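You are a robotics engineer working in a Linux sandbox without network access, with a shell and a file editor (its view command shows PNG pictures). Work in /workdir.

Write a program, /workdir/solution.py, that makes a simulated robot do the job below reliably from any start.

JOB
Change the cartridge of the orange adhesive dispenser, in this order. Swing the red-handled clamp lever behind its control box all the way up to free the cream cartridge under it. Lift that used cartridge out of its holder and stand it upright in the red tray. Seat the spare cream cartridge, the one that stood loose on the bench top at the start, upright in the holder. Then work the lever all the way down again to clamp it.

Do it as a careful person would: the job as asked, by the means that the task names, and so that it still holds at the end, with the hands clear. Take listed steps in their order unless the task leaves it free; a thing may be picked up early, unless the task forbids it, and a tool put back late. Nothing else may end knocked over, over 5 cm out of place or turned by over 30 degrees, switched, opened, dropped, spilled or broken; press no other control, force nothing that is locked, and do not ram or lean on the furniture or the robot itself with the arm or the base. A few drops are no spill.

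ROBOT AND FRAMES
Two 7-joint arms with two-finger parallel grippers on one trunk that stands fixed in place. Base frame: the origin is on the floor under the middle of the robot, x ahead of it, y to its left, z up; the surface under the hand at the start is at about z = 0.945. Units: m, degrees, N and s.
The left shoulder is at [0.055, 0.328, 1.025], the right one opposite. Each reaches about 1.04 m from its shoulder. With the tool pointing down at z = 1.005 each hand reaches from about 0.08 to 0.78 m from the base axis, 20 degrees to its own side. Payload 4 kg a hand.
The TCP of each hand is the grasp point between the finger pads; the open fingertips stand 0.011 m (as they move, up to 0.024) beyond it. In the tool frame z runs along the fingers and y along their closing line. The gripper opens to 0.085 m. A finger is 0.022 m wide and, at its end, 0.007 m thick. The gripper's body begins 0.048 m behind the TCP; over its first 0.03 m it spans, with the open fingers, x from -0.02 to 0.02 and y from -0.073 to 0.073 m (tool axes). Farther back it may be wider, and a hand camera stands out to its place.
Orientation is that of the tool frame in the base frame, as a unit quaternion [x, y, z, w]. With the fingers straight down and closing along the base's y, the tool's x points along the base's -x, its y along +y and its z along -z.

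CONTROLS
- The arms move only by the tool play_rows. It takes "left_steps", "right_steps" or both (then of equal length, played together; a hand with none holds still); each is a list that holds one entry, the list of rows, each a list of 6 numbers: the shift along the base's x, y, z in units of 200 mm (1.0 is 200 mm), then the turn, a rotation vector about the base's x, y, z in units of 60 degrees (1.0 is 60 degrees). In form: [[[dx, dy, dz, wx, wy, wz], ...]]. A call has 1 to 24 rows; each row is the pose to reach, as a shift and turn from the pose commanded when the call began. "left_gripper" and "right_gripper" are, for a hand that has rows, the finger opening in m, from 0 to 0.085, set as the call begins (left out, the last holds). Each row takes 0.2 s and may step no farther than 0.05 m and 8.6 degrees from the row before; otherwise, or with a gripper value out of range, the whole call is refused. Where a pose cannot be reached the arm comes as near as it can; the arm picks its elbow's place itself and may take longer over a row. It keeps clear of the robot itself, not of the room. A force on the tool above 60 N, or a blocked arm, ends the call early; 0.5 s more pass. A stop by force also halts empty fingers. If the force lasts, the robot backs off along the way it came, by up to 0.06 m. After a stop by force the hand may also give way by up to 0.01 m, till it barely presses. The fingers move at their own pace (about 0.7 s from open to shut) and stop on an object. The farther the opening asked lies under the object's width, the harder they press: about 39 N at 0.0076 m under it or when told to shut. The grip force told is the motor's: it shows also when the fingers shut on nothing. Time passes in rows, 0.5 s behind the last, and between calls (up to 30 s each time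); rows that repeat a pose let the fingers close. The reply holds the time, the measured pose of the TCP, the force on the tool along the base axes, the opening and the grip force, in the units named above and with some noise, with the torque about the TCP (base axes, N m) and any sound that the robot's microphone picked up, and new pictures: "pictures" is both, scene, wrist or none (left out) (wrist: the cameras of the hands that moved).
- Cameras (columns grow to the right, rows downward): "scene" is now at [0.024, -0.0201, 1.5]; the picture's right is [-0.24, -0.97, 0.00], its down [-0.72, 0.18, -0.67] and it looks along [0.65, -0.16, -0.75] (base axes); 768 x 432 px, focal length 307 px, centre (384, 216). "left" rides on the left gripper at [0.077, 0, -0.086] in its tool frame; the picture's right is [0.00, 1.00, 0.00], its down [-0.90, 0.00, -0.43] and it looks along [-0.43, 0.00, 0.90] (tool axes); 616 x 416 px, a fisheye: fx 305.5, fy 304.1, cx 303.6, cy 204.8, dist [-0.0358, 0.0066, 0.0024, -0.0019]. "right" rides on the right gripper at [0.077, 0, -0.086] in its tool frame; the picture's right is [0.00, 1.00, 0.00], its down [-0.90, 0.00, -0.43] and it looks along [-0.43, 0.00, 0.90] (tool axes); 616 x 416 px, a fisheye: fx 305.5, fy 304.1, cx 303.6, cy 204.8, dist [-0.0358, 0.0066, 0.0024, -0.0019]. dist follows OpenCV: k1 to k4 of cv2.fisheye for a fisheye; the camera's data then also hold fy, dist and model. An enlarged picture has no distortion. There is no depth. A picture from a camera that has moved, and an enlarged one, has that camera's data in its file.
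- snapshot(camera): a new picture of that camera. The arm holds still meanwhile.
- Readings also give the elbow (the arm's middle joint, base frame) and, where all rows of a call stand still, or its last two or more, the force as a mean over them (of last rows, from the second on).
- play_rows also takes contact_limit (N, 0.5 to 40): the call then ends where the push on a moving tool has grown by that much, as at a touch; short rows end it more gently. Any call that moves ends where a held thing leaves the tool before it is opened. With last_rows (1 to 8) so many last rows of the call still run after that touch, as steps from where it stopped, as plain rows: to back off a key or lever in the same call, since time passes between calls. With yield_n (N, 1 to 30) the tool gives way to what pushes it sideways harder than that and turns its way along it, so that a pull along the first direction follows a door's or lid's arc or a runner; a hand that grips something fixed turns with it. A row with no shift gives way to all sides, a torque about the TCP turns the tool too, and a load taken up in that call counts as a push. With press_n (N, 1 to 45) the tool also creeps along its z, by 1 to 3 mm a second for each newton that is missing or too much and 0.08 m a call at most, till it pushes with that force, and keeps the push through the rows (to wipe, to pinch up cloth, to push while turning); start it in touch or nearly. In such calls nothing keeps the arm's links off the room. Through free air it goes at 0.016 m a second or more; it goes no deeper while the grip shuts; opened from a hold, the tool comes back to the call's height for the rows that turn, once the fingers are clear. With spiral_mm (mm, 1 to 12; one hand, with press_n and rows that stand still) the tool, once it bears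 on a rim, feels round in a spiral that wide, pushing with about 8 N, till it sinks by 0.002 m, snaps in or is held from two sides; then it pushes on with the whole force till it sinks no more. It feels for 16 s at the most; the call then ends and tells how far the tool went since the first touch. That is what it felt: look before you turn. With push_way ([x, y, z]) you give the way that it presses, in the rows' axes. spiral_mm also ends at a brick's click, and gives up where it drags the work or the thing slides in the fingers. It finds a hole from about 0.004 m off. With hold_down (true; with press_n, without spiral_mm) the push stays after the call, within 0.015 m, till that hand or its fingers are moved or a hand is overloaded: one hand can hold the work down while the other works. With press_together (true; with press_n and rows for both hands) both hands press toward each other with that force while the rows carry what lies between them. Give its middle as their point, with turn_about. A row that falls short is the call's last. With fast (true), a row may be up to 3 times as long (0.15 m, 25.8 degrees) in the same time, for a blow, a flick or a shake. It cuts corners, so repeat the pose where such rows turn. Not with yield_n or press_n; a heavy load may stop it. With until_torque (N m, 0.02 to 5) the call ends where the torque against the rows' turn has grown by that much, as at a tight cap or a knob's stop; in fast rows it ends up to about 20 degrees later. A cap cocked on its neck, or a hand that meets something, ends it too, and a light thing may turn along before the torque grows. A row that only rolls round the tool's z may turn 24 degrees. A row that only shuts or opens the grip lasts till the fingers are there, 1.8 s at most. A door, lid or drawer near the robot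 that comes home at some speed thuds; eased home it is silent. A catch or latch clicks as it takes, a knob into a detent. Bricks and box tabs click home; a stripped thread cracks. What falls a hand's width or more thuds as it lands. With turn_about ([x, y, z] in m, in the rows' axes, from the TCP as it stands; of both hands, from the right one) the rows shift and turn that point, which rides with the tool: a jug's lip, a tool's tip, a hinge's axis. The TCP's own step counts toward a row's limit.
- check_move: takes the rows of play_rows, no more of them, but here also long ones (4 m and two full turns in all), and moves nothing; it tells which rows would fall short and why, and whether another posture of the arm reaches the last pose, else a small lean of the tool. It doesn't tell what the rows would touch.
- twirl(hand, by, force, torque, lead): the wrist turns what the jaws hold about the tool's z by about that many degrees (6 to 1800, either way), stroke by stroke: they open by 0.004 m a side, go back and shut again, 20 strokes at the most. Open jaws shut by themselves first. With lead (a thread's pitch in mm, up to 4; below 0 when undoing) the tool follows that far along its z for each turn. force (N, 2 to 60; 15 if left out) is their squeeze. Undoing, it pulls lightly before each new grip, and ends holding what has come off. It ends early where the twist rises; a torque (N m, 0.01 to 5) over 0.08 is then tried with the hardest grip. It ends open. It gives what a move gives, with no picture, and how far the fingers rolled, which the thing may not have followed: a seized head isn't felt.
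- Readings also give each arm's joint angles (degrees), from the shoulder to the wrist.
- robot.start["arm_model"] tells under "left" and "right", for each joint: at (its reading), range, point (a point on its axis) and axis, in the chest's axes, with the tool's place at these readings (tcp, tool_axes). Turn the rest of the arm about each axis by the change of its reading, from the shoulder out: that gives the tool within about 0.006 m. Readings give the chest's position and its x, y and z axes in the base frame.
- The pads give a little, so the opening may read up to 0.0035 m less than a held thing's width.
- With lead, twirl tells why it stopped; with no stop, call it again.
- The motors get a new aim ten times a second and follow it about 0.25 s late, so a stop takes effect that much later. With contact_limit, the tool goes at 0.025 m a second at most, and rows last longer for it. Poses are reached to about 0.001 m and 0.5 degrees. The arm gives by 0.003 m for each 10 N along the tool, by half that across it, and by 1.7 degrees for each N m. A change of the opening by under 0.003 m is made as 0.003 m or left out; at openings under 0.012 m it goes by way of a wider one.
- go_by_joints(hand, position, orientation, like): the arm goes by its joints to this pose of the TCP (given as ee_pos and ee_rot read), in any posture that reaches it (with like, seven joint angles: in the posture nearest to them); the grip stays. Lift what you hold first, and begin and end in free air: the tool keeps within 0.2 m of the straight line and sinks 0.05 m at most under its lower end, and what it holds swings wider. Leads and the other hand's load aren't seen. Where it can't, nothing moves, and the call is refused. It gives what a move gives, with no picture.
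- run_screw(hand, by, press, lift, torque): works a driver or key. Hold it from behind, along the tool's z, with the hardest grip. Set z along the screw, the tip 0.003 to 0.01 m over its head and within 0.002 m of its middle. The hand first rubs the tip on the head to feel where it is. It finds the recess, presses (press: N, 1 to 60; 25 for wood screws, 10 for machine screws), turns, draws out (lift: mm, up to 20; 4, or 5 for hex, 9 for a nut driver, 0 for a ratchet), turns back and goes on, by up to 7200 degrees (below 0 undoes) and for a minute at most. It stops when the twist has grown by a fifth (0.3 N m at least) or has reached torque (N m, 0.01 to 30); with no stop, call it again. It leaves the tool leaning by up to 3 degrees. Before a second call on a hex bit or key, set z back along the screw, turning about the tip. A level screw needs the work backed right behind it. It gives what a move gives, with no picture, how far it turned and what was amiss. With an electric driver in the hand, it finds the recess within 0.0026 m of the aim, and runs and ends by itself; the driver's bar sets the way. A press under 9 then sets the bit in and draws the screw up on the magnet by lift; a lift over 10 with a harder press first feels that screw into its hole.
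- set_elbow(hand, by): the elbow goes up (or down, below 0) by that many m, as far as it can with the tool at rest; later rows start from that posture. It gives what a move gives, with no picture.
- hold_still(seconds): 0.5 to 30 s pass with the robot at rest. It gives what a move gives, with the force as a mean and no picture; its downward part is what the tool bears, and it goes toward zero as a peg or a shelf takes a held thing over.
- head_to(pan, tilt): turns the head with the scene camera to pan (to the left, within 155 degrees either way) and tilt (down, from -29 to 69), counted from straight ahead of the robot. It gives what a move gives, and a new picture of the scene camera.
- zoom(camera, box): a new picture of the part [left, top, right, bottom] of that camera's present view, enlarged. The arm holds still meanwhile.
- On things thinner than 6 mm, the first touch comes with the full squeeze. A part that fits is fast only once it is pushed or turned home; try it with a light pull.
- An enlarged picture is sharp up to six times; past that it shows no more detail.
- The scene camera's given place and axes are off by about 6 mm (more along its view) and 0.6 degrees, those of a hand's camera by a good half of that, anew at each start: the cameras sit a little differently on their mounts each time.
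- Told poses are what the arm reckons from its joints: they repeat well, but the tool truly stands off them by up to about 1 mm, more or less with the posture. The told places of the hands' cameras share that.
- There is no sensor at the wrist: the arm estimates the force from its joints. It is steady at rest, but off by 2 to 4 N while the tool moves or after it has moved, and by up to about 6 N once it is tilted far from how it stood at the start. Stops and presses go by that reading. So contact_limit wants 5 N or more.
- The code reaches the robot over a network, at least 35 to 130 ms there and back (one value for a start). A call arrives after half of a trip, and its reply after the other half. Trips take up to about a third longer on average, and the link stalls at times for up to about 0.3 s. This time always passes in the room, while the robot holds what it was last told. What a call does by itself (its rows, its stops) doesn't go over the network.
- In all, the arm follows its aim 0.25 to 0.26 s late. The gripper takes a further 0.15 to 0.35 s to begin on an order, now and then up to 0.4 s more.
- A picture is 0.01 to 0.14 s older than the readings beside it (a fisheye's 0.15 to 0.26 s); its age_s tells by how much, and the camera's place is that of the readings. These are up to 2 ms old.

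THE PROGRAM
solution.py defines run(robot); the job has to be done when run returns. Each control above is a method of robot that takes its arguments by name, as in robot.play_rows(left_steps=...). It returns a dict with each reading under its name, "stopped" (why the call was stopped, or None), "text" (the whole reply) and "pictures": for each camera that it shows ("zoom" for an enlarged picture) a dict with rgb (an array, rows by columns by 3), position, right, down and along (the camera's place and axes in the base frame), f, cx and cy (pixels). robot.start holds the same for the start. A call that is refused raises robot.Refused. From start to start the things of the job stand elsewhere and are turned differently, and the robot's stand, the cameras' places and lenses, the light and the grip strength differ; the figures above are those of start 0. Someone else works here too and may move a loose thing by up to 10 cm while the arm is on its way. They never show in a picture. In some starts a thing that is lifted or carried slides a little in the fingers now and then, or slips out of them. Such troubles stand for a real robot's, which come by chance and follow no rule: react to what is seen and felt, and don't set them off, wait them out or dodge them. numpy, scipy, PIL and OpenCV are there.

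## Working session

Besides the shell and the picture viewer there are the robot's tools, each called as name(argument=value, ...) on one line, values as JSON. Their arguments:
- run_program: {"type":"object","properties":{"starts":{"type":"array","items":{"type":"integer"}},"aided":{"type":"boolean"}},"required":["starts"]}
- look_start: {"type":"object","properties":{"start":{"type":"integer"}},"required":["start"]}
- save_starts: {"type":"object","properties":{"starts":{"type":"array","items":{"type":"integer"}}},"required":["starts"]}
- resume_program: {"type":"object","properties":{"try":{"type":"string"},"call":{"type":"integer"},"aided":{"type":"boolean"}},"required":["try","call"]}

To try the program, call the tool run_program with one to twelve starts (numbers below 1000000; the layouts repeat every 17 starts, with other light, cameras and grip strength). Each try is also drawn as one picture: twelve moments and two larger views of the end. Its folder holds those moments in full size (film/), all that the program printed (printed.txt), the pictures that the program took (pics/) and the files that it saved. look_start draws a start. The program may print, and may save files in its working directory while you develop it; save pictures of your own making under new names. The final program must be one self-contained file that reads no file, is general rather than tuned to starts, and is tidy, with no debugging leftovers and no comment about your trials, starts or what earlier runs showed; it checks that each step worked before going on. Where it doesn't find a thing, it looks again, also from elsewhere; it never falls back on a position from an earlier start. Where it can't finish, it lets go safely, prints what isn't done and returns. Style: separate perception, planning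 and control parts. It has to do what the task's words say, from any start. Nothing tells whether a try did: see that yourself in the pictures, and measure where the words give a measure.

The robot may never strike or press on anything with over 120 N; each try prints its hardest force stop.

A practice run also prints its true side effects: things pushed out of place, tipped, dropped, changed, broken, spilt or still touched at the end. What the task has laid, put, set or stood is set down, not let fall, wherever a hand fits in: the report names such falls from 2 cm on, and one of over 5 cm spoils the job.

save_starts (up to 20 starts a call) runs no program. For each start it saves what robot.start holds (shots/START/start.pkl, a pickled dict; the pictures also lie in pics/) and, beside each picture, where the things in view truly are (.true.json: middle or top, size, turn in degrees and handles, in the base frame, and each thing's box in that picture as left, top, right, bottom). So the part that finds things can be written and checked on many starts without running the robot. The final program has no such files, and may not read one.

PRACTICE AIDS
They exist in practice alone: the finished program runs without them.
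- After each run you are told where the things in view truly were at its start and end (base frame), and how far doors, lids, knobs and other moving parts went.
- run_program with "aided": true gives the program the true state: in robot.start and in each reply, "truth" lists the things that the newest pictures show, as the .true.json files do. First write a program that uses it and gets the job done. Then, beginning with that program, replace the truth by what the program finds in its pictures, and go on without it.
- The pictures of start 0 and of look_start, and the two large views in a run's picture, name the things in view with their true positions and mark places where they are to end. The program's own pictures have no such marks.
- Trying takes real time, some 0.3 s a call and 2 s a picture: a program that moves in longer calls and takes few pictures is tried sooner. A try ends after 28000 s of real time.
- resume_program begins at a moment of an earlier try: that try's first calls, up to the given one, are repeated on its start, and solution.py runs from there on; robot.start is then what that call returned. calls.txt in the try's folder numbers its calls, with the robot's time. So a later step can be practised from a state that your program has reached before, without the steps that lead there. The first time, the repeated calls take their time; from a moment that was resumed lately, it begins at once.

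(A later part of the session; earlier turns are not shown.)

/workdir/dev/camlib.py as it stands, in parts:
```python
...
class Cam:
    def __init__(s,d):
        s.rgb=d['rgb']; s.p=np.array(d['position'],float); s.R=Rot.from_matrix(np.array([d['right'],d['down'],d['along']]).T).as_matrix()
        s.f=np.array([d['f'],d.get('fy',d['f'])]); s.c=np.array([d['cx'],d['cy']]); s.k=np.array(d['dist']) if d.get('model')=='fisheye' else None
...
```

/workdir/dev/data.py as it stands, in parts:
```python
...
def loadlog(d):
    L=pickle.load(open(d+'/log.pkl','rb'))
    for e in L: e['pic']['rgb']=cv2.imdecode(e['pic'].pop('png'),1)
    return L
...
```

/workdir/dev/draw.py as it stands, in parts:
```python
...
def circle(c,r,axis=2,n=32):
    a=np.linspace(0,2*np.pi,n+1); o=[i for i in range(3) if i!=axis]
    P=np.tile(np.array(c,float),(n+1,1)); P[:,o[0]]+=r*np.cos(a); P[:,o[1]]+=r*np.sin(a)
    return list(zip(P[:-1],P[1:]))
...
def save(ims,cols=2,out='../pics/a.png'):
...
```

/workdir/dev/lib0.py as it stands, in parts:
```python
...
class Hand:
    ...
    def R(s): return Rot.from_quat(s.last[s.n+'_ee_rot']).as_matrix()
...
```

View /workdir/pics/a.png

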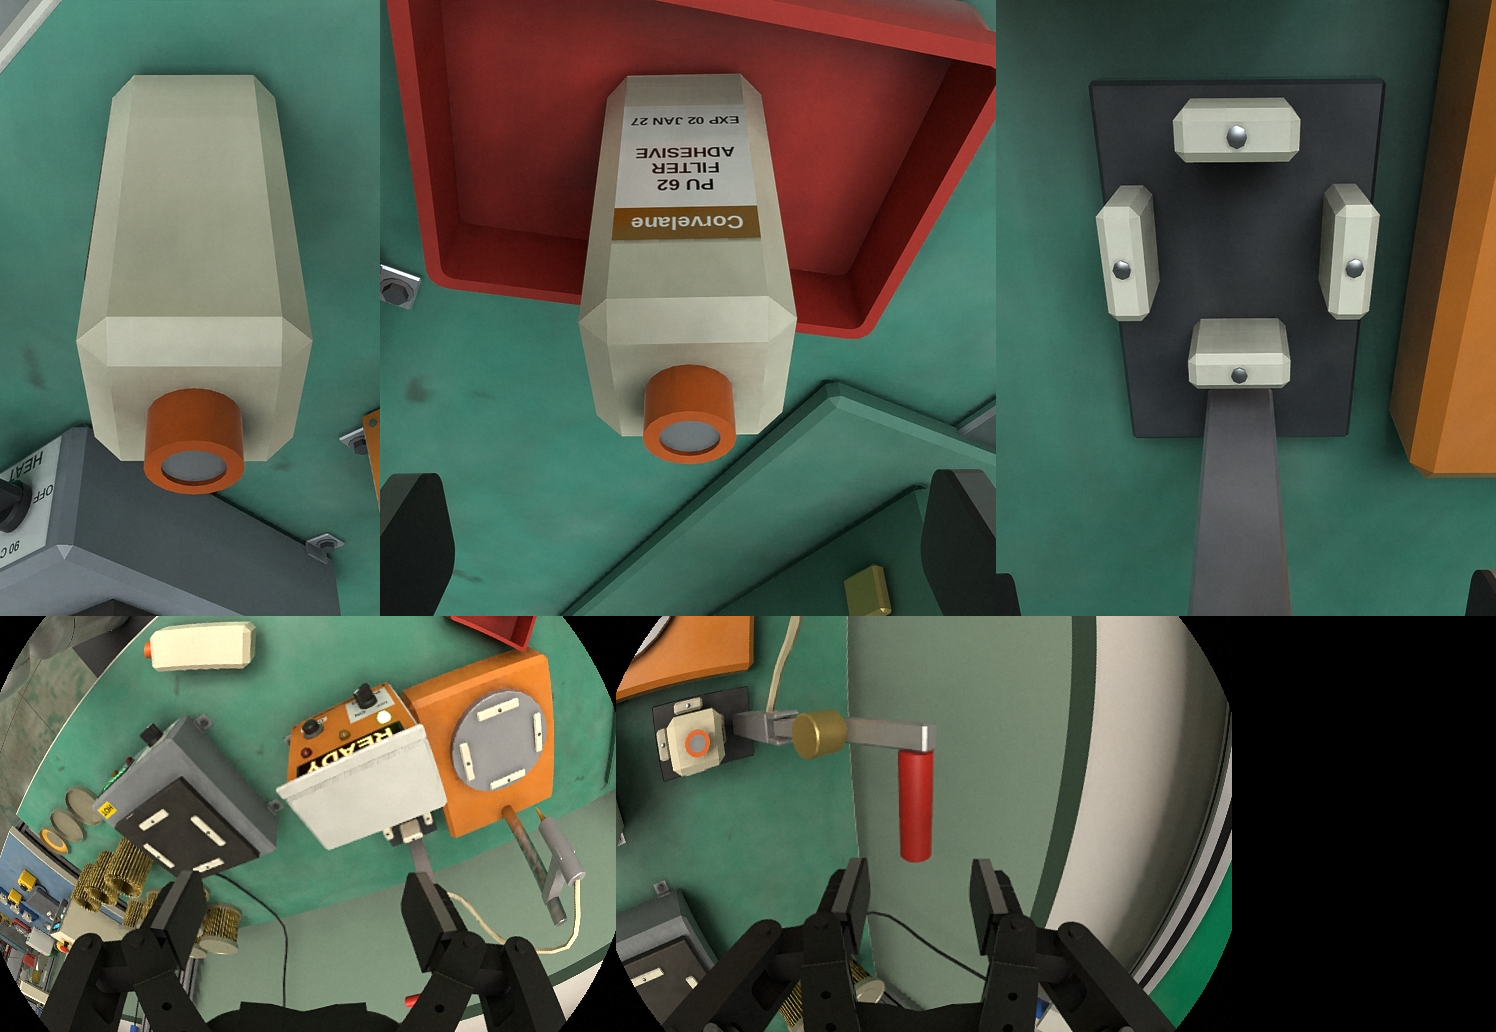

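```bash
cd /workdir/dev; cat > core.py <<'EOF'
import itertools
from collections import namedtuple

import cv2
import numpy as np
from scipy.spatial import ConvexHull
from scipy.spatial.transform import Rotation

X, Y, Z = np.eye(3)


def turn(axis, degrees):
    return Rotation.from_rotvec(np.asarray(axis, float) * np.radians(degrees)).as_matrix()


def rotvec(matrix):
    return Rotation.from_matrix(matrix).as_rotvec(degrees=True)


def unit(v):
    return v / np.maximum(np.linalg.norm(v, axis=-1, keepdims=True), 1e-12)


def angle_between(a, b):
    return float(np.degrees(np.arccos(np.clip(unit(a) @ unit(b), -1, 1))))


class Pose:
    """A rigid placement: rotation matrix R and position p."""

    def __init__(self, p=(0, 0, 0), R=np.eye(3)):
        self.p, self.R = np.array(p, float), np.array(R, float)

    def __matmul__(self, other):
        return Pose(self(other.p), self.R @ other.R)

    def __call__(self, points):
        return np.asarray(points, float) @ self.R.T + self.p

    def inverse(self):
        return Pose(-self.p @ self.R, self.R.T)

    def shifted(self, by):
        return Pose(self.p + by, self.R)

    def nudged(self, six):
        """Shifted (m) and turned (degrees) in its own axes."""
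        return self @ Pose(six[:3], turn(six[3:], 1))

    @property
    def yaw(self):
        return float(np.degrees(np.arctan2(self.R[1, 0], self.R[0, 0])))

    @property
    def tilt(self):
        return angle_between(self.R[:, 2], Z)


class Solid:
    """A convex body: its bounding planes, and points spread along its edges."""

    def __init__(self, corners, colour=None, spacing=0.004):
        hull = ConvexHull(corners)
        self.corners, self.colour = hull.points, colour
        self.planes = np.unique(hull.equations.round(6), axis=0)
        rows = []
        for i, around in enumerate(hull.neighbors):
            for j in around[around > i]:
                n1, n2 = hull.equations[i, :3], hull.equations[j, :3]
                if n1 @ n2 < 0.9999:
                    a, b = hull.points[np.intersect1d(hull.simplices[i], hull.simplices[j])]
                    count = max(1, round(np.linalg.norm(b - a) / spacing))
                    rows += [(a + (b - a) * (k + 0.5) / count, unit(b - a), n1, n2) for k in range(count)]
        self.edge_points, self.edge_ways, self.normals_a, self.normals_b = np.array(rows).transpose(1, 0, 2)
        self.sharp = np.sum(self.normals_a * self.normals_b, axis=1) < 0.85

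    def distance(self, points):
        """A lower bound of the distance to each point; negative inside."""
        return (points @ self.planes[:, :3].T + self.planes[:, 3]).max(axis=-1)

    def hides(self, eye, points, skin=0.0004):
        """Whether the line of sight from the eye to each point passes through the body."""
        start = self.planes[:, :3] @ eye + self.planes[:, 3] + skin
        slope = (points - eye) @ self.planes[:, :3].T
        at = -start / np.where(np.abs(slope) < 1e-12, 1e-12, slope)
        enter = np.where(slope < 0, at, 0).max(axis=1)
        leave = np.where(slope >= 0, at, 1).min(axis=1)
        return np.maximum(enter, 0) < np.minimum(leave, 1)


def box(low, high, chamfer=0.0, **options):
    middle, half = (np.add(low, high)) / 2, np.subtract(high, low) / 2
    insets = chamfer * (1 - np.eye(3)) if chamfer else np.zeros((1, 3))
    return Solid([middle + np.array(signs) * (half - inset)
                  for signs in itertools.product((-1, 1), repeat=3) for inset in insets], **options)


def rod(a, b, radius, sides=24, **options):
    way = unit(np.subtract(b, a))
    across = unit(np.cross(way, X if abs(way[0]) < 0.9 else Y))
    ring = [radius * turn(way, 360 * k / sides) @ across for k in range(sides)]
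    return Solid([end + spoke for end in (a, b) for spoke in ring], **options)


class View:
    """One picture with the camera that took it."""

    def __init__(self, picture):
        self.rgb = cv2.GaussianBlur(picture["rgb"].astype(np.float32), (0, 0), 0.6)
        axes = np.column_stack([picture["right"], picture["down"], picture["along"]])
        self.told = Pose(picture["position"], Rotation.from_matrix(axes).as_matrix())
        self.pose = self.told
        self.focal = np.array([picture["f"], picture.get("fy", picture["f"])])
        self.centre = np.array([picture["cx"], picture["cy"]]) - 0.5
        self.fisheye = np.array(picture["dist"]) if picture.get("model") == "fisheye" else None
        self.blockers = []

    def bend(self, theta):
        return 1 + theta ** 2 * np.polyval(self.fisheye[::-1], theta ** 2)

    def project(self, points, pose=None):
        local = (pose or self.pose).inverse()(points)
        if self.fisheye is None:
            return local[..., :2] / np.maximum(local[..., 2:], 1e-6) * self.focal + self.centre
        theta = np.arctan2(np.linalg.norm(local[..., :2], axis=-1), local[..., 2])
        return unit(local[..., :2]) * (theta * self.bend(theta))[..., None] * self.focal + self.centre

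    def rays(self, pixels):
        flat = (np.asarray(pixels, float) - self.centre) / self.focal
        radius = np.linalg.norm(flat, axis=-1)
        theta = np.arctan(radius)
        if self.fisheye is not None:
            for _ in range(8):
                theta = radius / self.bend(theta)
        local = np.concatenate([unit(flat) * np.sin(theta)[..., None], np.cos(theta)[..., None]], axis=-1)
        return local @ self.pose.R.T

    def at_height(self, pixels, z):
        rays = self.rays(pixels)
        return self.pose.p + rays * ((z - self.pose.p[2]) / np.minimum(rays[..., 2], -1e-3))[..., None]

    def inside(self, pixels, margin=3):
        size = np.array(self.rgb.shape[1::-1])
        framed = np.all((pixels >= margin) & (pixels <= size - 1 - margin), axis=-1)
        if self.fisheye is None:
            return framed
        return framed & (np.linalg.norm((pixels - self.centre) / self.focal, axis=-1) < 1.0)


def sample(image, pixels):
    flat = pixels.reshape(-1, 2).astype(np.float32)
    rows = np.resize(flat, (-(-len(flat) // 1024), 1024, 2))
    values = cv2.remap(image, rows, None, cv2.INTER_LINEAR, borderMode=cv2.BORDER_REPLICATE)
    return values.reshape(-1, *image.shape[2:])[:len(flat)].reshape(*pixels.shape[:-1], *image.shape[2:])
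EOF
cat > fit0.py <<'EOF'
from core import *
np.set_printoptions(precision=4,suppress=True,linewidth=170)
def visible(view,parts,others=()):
    out=[]
    for k,(solid,pose) in enumerate(parts):
        eye=pose.inverse()(view.pose.p); sight=unit(eye-solid.edge_points)
        fa=np.sum(sight*solid.normals_a,1); fb=np.sum(sight*solid.normals_b,1)
        outline=(fa>0)!=(fb>0)
        idx=np.flatnonzero(outline|((np.minimum(fa,fb)>0.15)&solid.sharp))
        P=pose(solid.edge_points[idx]); ok=view.inside(view.project(P))
        for j,(s2,p2) in enumerate([*parts,*others,*view.blockers]):
            if j!=k and len(P):
                inv=p2.inverse(); ok&=~s2.hides(inv(view.pose.p),inv(P))
        idx=idx[ok]; P=P[ok]; uv=view.project(P)
        t=unit(view.project(P+1e-4*solid.edge_ways[idx]@pose.R.T)-uv); n=t[:,::-1]*[1,-1]
        out.append((k,idx,uv,t,n,outline[idx]))
    return out
def edges(view,uv,t,n,reach):
    offs=np.arange(-reach-1,reach+1.01,0.5)
    pts=uv[:,None,None]+offs[None,:,None,None]*n[:,None,None]+np.array([-1.5,0,1.5])[None,None,:,None]*t[:,None,None]
    prof=sample(view.rgb,pts).mean(2)
    g=np.linalg.norm(prof[:,2:]-prof[:,:-2],axis=-1); o=offs[1:-1]
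    peak=(g[:,1:-1]>=g[:,:-2])&(g[:,1:-1]>g[:,2:])
    val=np.where(peak,np.sqrt(g[:,1:-1])*np.exp(-0.5*(o[1:-1]/(0.6*reach))**2),0)
    b=val.argmax(1); r=np.arange(len(uv)); l,c,h=g[r,b],g[r,b+1],g[r,b+2]
    d=o[b+1]+0.25*(l-h)/np.minimum(l-2*c+h,-1e-6)*(val[r,b]>0)
    return d,np.where(val[r,b]>0,c,0)
def draw(view,parts,others=(),k=2,crop=None):
    h,w=view.rgb.shape[:2]; crop=crop or (0,0,w,h)
    im=cv2.resize(view.rgb.astype(np.uint8)[crop[1]:crop[3],crop[0]:crop[2]],None,fx=k,fy=k,interpolation=cv2.INTER_CUBIC)
    for _,idx,uv,t,n,o in visible(view,parts,others):
        for p,oo in zip(uv,o): cv2.circle(im,tuple(np.round(((p-crop[:2]+0.5)*k-0.5)*8).astype(int).tolist()),8,(255,255,0) if oo else (0,0,255),-1,cv2.LINE_AA,3)
    return im
EOF
cat > dims.py <<'EOF'
from fit0 import *; from camlib import loadpic; from data import *; from draw import save
import sys
D=dict(c=0.007,hb=0.126,rc=0.0122,hc=0.142,bh=0.04,bt=0.013,bw=0.019,bc=0.0025,bi=0.031,px0=-0.055,px1=0.092,py=0.048,pz=-0.02,pc=0.001,
 hr=0.0098,h0=0.009,h1=0.082,R=0.137,pvx=0.075,pvz=0.175,lw=0.008,lt=0.006,l1=0.147,cr=0.0135,cz=0.145,pw=0.012,pd=0.012,ph=0.16)
def cart(D): return [box([-.028,-.028,0],[.028,.028,D['hb']],D['c']),rod([0,0,D['hb']],[0,0,D['hc']],D['rc'])]
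def holder(D):
    i,t,w,h,c=D['bi'],D['bt'],D['bw'],D['bh'],D['bc']
    return [box([i,-w,0],[i+t,w,h],c),box([-i-t,-w,0],[-i,w,h],c),box([-w,i,0],[w,i+t,h],c),box([-w,-i-t,0],[w,-i,h],c),box([D['px0'],-D['py'],D['pz']],[D['px1'],D['py'],0],D['pc']),
      box([D['pvx']-D['pd'],-D['pw'],0],[D['pvx']+D['pd'],D['pw'],D['ph']],0.002)]
def lever(D): return [rod([-D['R'],-D['h0'],0],[-D['R'],-D['h1'],0],D['hr']),box([-D['l1'],-D['lw'],-D['lt']],[0.008,D['lw'],D['lt']],0.0015),rod([-0.075,0,-D['lt']],[-0.075,0,D['cz']-D['pvz']],D['cr'])]
CB=box([-.245,-.08,-.02],[-.13,.07,.152])
def parts(D,S,ang,hascart,cache):
    key=tuple(D.values())
    if key not in cache: cache[key]=(cart(D),holder(D),lever(D))
    c,h,l=cache[key]
    Lp=S@Pose([D['pvx'],0,D['pvz']],turn(Y,ang))
    return [(s,S) for s in h]+[(s,Lp) for s in l]+([(s,S) for s in c] if hascart else [])
if __name__=='__main__':
    L=loadlog('../runs/005_start2'); S=Pose([0.71,-0.07,0.88]); ims=[]
    for tag,ang in [('near_a',0),('near_b',0),('near_c',0),('near_d',0),('lever_up',100),('used_pre',100)]:
        v=View(get(L,tag)['pic']); ims.append(draw(v,parts(D,S,ang,True,{}),[(CB,S)],1.6,(130,0,490,330)))
    save(ims,3)
EOF
python3 dims.py
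```

```text
(no output)
```

View /workdir/pics/a.png

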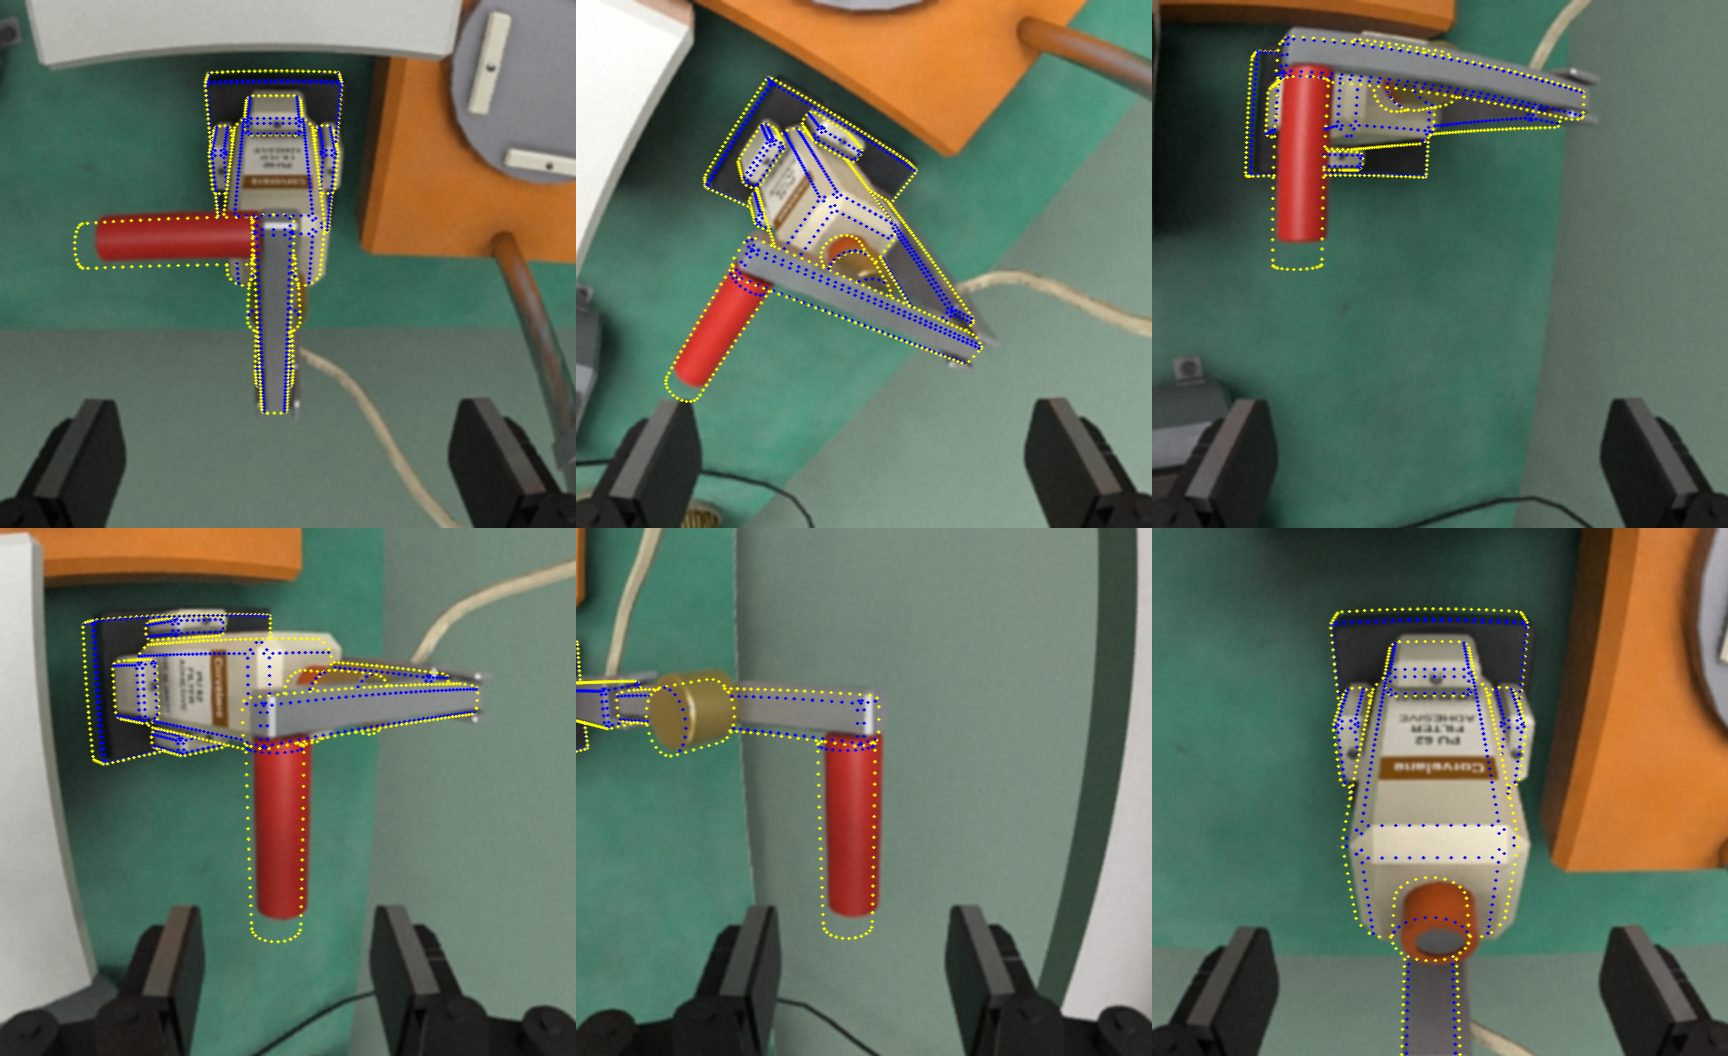

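```bash
cd /workdir; ls; ls dev runs; cat dev/core.py; cat dev/fit0.py; cat dev/dims.py
```

```text
dev
pics
runs
shots
solution.py
start0
dev:
camlib.py
core.py
data.py
dims.py
draw.py
fit0.py
kin.py
lib0.py
mont.py
t1.py
t2.py
t3.py
t4.py

runs:
002_start4
003_start4
004_start15
004_start4
004_start5
005_start0
005_start1
005_start14
005_start2
005_start3
005_start6
005_start7
005_start8
import itertools
from collections import namedtuple

import cv2
import numpy as np
from scipy.spatial import ConvexHull
from scipy.spatial.transform import Rotation

X, Y, Z = np.eye(3)


def turn(axis, degrees):
    return Rotation.from_rotvec(np.asarray(axis, float) * np.radians(degrees)).as_matrix()


def rotvec(matrix):
    return Rotation.from_matrix(matrix).as_rotvec(degrees=True)


def unit(v):
    return v / np.maximum(np.linalg.norm(v, axis=-1, keepdims=True), 1e-12)


def angle_between(a, b):
    return float(np.degrees(np.arccos(np.clip(unit(a) @ unit(b), -1, 1))))


class Pose:
    """A rigid placement: rotation matrix R and position p."""

    def __init__(self, p=(0, 0, 0), R=np.eye(3)):
        self.p, self.R = np.array(p, float), np.array(R, float)

    def __matmul__(self, other):
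        return Pose(self(other.p), self.R @ other.R)

    def __call__(self, points):
        return np.asarray(points, float) @ self.R.T + self.p

    def inverse(self):
        return Pose(-self.p @ self.R, self.R.T)

    def shifted(self, by):
        return Pose(self.p + by, self.R)

    def nudged(self, six):
        """Shifted (m) and turned (degrees) in its own axes."""
        return self @ Pose(six[:3], turn(six[3:], 1))

    @property
    def yaw(self):
        return float(np.degrees(np.arctan2(self.R[1, 0], self.R[0, 0])))

    @property
    def tilt(self):
        return angle_between(self.R[:, 2], Z)


class Solid:
    """A convex body: its bounding planes, and points spread along its edges."""

    def __init__(self, corners, colour=None, spacing=0.004):
        hull = ConvexHull(corners)
        self.corners, self.colour = hull.points, colour
        self.planes = np.unique(hull.equations.round(6), axis=0)
        rows = []
        for i, around in enumerate(hull.neighbors):
            for j in around[around > i]:
                n1, n2 = hull.equations[i, :3], hull.equations[j, :3]
                if n1 @ n2 < 0.9999:
                    a, b = hull.points[np.intersect1d(hull.simplices[i], hull.simplices[j])]
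                    count = max(1, round(np.linalg.norm(b - a) / spacing))
                    rows += [(a + (b - a) * (k + 0.5) / count, unit(b - a), n1, n2) for k in range(count)]
        self.edge_points, self.edge_ways, self.normals_a, self.normals_b = np.array(rows).transpose(1, 0, 2)
        self.sharp = np.sum(self.normals_a * self.normals_b, axis=1) < 0.85

    def distance(self, points):
        """A lower bound of the distance to each point; negative inside."""
        return (points @ self.planes[:, :3].T + self.planes[:, 3]).max(axis=-1)

    def hides(self, eye, points, skin=0.0004):
        """Whether the line of sight from the eye to each point passes through the body."""
        start = self.planes[:, :3] @ eye + self.planes[:, 3] + skin
        slope = (points - eye) @ self.planes[:, :3].T
        at = -start / np.where(np.abs(slope) < 1e-12, 1e-12, slope)
        enter = np.where(slope < 0, at, 0).max(axis=1)
        leave = np.where(slope >= 0, at, 1).min(axis=1)
        return np.maximum(enter, 0) < np.minimum(leave, 1)


def box(low, high, chamfer=0.0, **options):
    middle, half = (np.add(low, high)) / 2, np.subtract(high, low) / 2
    insets = chamfer * (1 - np.eye(3)) if chamfer else np.zeros((1, 3))
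    return Solid([middle + np.array(signs) * (half - inset)
                  for signs in itertools.product((-1, 1), repeat=3) for inset in insets], **options)


def rod(a, b, radius, sides=24, **options):
    way = unit(np.subtract(b, a))
    across = unit(np.cross(way, X if abs(way[0]) < 0.9 else Y))
    ring = [radius * turn(way, 360 * k / sides) @ across for k in range(sides)]
    return Solid([end + spoke for end in (a, b) for spoke in ring], **options)


class View:
    """One picture with the camera that took it."""

    def __init__(self, picture):
        self.rgb = cv2.GaussianBlur(picture["rgb"].astype(np.float32), (0, 0), 0.6)
        axes = np.column_stack([picture["right"], picture["down"], picture["along"]])
        self.told = Pose(picture["position"], Rotation.from_matrix(axes).as_matrix())
        self.pose = self.told
        self.focal = np.array([picture["f"], picture.get("fy", picture["f"])])
        self.centre = np.array([picture["cx"], picture["cy"]]) - 0.5
        self.fisheye = np.array(picture["dist"]) if picture.get("model") == "fisheye" else None
        self.blockers = []

    def bend(self, theta):
        return 1 + theta ** 2 * np.polyval(self.fisheye[::-1], theta ** 2)

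    def project(self, points, pose=None):
        local = (pose or self.pose).inverse()(points)
        if self.fisheye is None:
            return local[..., :2] / np.maximum(local[..., 2:], 1e-6) * self.focal + self.centre
        theta = np.arctan2(np.linalg.norm(local[..., :2], axis=-1), local[..., 2])
        return unit(local[..., :2]) * (theta * self.bend(theta))[..., None] * self.focal + self.centre

    def rays(self, pixels):
        flat = (np.asarray(pixels, float) - self.centre) / self.focal
        radius = np.linalg.norm(flat, axis=-1)
        theta = np.arctan(radius)
        if self.fisheye is not None:
            for _ in range(8):
                theta = radius / self.bend(theta)
        local = np.concatenate([unit(flat) * np.sin(theta)[..., None], np.cos(theta)[..., None]], axis=-1)
        return local @ self.pose.R.T

    def at_height(self, pixels, z):
        rays = self.rays(pixels)
        return self.pose.p + rays * ((z - self.pose.p[2]) / np.minimum(rays[..., 2], -1e-3))[..., None]

    def inside(self, pixels, margin=3):
        size = np.array(self.rgb.shape[1::-1])
        framed = np.all((pixels >= margin) & (pixels <= size - 1 - margin), axis=-1)
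        if self.fisheye is None:
            return framed
        return framed & (np.linalg.norm((pixels - self.centre) / self.focal, axis=-1) < 1.0)


def sample(image, pixels):
    flat = pixels.reshape(-1, 2).astype(np.float32)
    rows = np.resize(flat, (-(-len(flat) // 1024), 1024, 2))
    values = cv2.remap(image, rows, None, cv2.INTER_LINEAR, borderMode=cv2.BORDER_REPLICATE)
    return values.reshape(-1, *image.shape[2:])[:len(flat)].reshape(*pixels.shape[:-1], *image.shape[2:])
from core import *
np.set_printoptions(precision=4,suppress=True,linewidth=170)
def visible(view,parts,others=()):
    out=[]
    for k,(solid,pose) in enumerate(parts):
        eye=pose.inverse()(view.pose.p); sight=unit(eye-solid.edge_points)
        fa=np.sum(sight*solid.normals_a,1); fb=np.sum(sight*solid.normals_b,1)
        outline=(fa>0)!=(fb>0)
        idx=np.flatnonzero(outline|((np.minimum(fa,fb)>0.15)&solid.sharp))
        P=pose(solid.edge_points[idx]); ok=view.inside(view.project(P))
        for j,(s2,p2) in enumerate([*parts,*others,*view.blockers]):
            if j!=k and len(P):
                inv=p2.inverse(); ok&=~s2.hides(inv(view.pose.p),inv(P))
        idx=idx[ok]; P=P[ok]; uv=view.project(P)
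        t=unit(view.project(P+1e-4*solid.edge_ways[idx]@pose.R.T)-uv); n=t[:,::-1]*[1,-1]
        out.append((k,idx,uv,t,n,outline[idx]))
    return out
def edges(view,uv,t,n,reach):
    offs=np.arange(-reach-1,reach+1.01,0.5)
    pts=uv[:,None,None]+offs[None,:,None,None]*n[:,None,None]+np.array([-1.5,0,1.5])[None,None,:,None]*t[:,None,None]
    prof=sample(view.rgb,pts).mean(2)
    g=np.linalg.norm(prof[:,2:]-prof[:,:-2],axis=-1); o=offs[1:-1]
    peak=(g[:,1:-1]>=g[:,:-2])&(g[:,1:-1]>g[:,2:])
    val=np.where(peak,np.sqrt(g[:,1:-1])*np.exp(-0.5*(o[1:-1]/(0.6*reach))**2),0)
    b=val.argmax(1); r=np.arange(len(uv)); l,c,h=g[r,b],g[r,b+1],g[r,b+2]
    d=o[b+1]+0.25*(l-h)/np.minimum(l-2*c+h,-1e-6)*(val[r,b]>0)
    return d,np.where(val[r,b]>0,c,0)
def draw(view,parts,others=(),k=2,crop=None):
    h,w=view.rgb.shape[:2]; crop=crop or (0,0,w,h)
    im=cv2.resize(view.rgb.astype(np.uint8)[crop[1]:crop[3],crop[0]:crop[2]],None,fx=k,fy=k,interpolation=cv2.INTER_CUBIC)
    for _,idx,uv,t,n,o in visible(view,parts,others):
        for p,oo in zip(uv,o): cv2.circle(im,tuple(np.round(((p-crop[:2]+0.5)*k-0.5)*8).astype(int).tolist()),8,(255,255,0) if oo else (0,0,255),-1,cv2.LINE_AA,3)
    return im
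from fit0 import *; from camlib import loadpic; from data import *; from draw import save
import sys
D=dict(c=0.007,hb=0.126,rc=0.0122,hc=0.142,bh=0.04,bt=0.013,bw=0.019,bc=0.0025,bi=0.031,px0=-0.055,px1=0.092,py=0.048,pz=-0.02,pc=0.001,
 hr=0.0098,h0=0.009,h1=0.082,R=0.137,pvx=0.075,pvz=0.175,lw=0.008,lt=0.006,l1=0.147,cr=0.0135,cz=0.145,pw=0.012,pd=0.012,ph=0.16)
def cart(D): return [box([-.028,-.028,0],[.028,.028,D['hb']],D['c']),rod([0,0,D['hb']],[0,0,D['hc']],D['rc'])]
def holder(D):
    i,t,w,h,c=D['bi'],D['bt'],D['bw'],D['bh'],D['bc']
    return [box([i,-w,0],[i+t,w,h],c),box([-i-t,-w,0],[-i,w,h],c),box([-w,i,0],[w,i+t,h],c),box([-w,-i-t,0],[w,-i,h],c),box([D['px0'],-D['py'],D['pz']],[D['px1'],D['py'],0],D['pc']),
      box([D['pvx']-D['pd'],-D['pw'],0],[D['pvx']+D['pd'],D['pw'],D['ph']],0.002)]
def lever(D): return [rod([-D['R'],-D['h0'],0],[-D['R'],-D['h1'],0],D['hr']),box([-D['l1'],-D['lw'],-D['lt']],[0.008,D['lw'],D['lt']],0.0015),rod([-0.075,0,-D['lt']],[-0.075,0,D['cz']-D['pvz']],D['cr'])]
CB=box([-.245,-.08,-.02],[-.13,.07,.152])
def parts(D,S,ang,hascart,cache):
    key=tuple(D.values())
    if key not in cache: cache[key]=(cart(D),holder(D),lever(D))
    c,h,l=cache[key]
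    Lp=S@Pose([D['pvx'],0,D['pvz']],turn(Y,ang))
    return [(s,S) for s in h]+[(s,Lp) for s in l]+([(s,S) for s in c] if hascart else [])
if __name__=='__main__':
    L=loadlog('../runs/005_start2'); S=Pose([0.71,-0.07,0.88]); ims=[]
    for tag,ang in [('near_a',0),('near_b',0),('near_c',0),('near_d',0),('lever_up',100),('used_pre',100)]:
        v=View(get(L,tag)['pic']); ims.append(draw(v,parts(D,S,ang,True,{}),[(CB,S)],1.6,(130,0,490,330)))
    save(ims,3)
```

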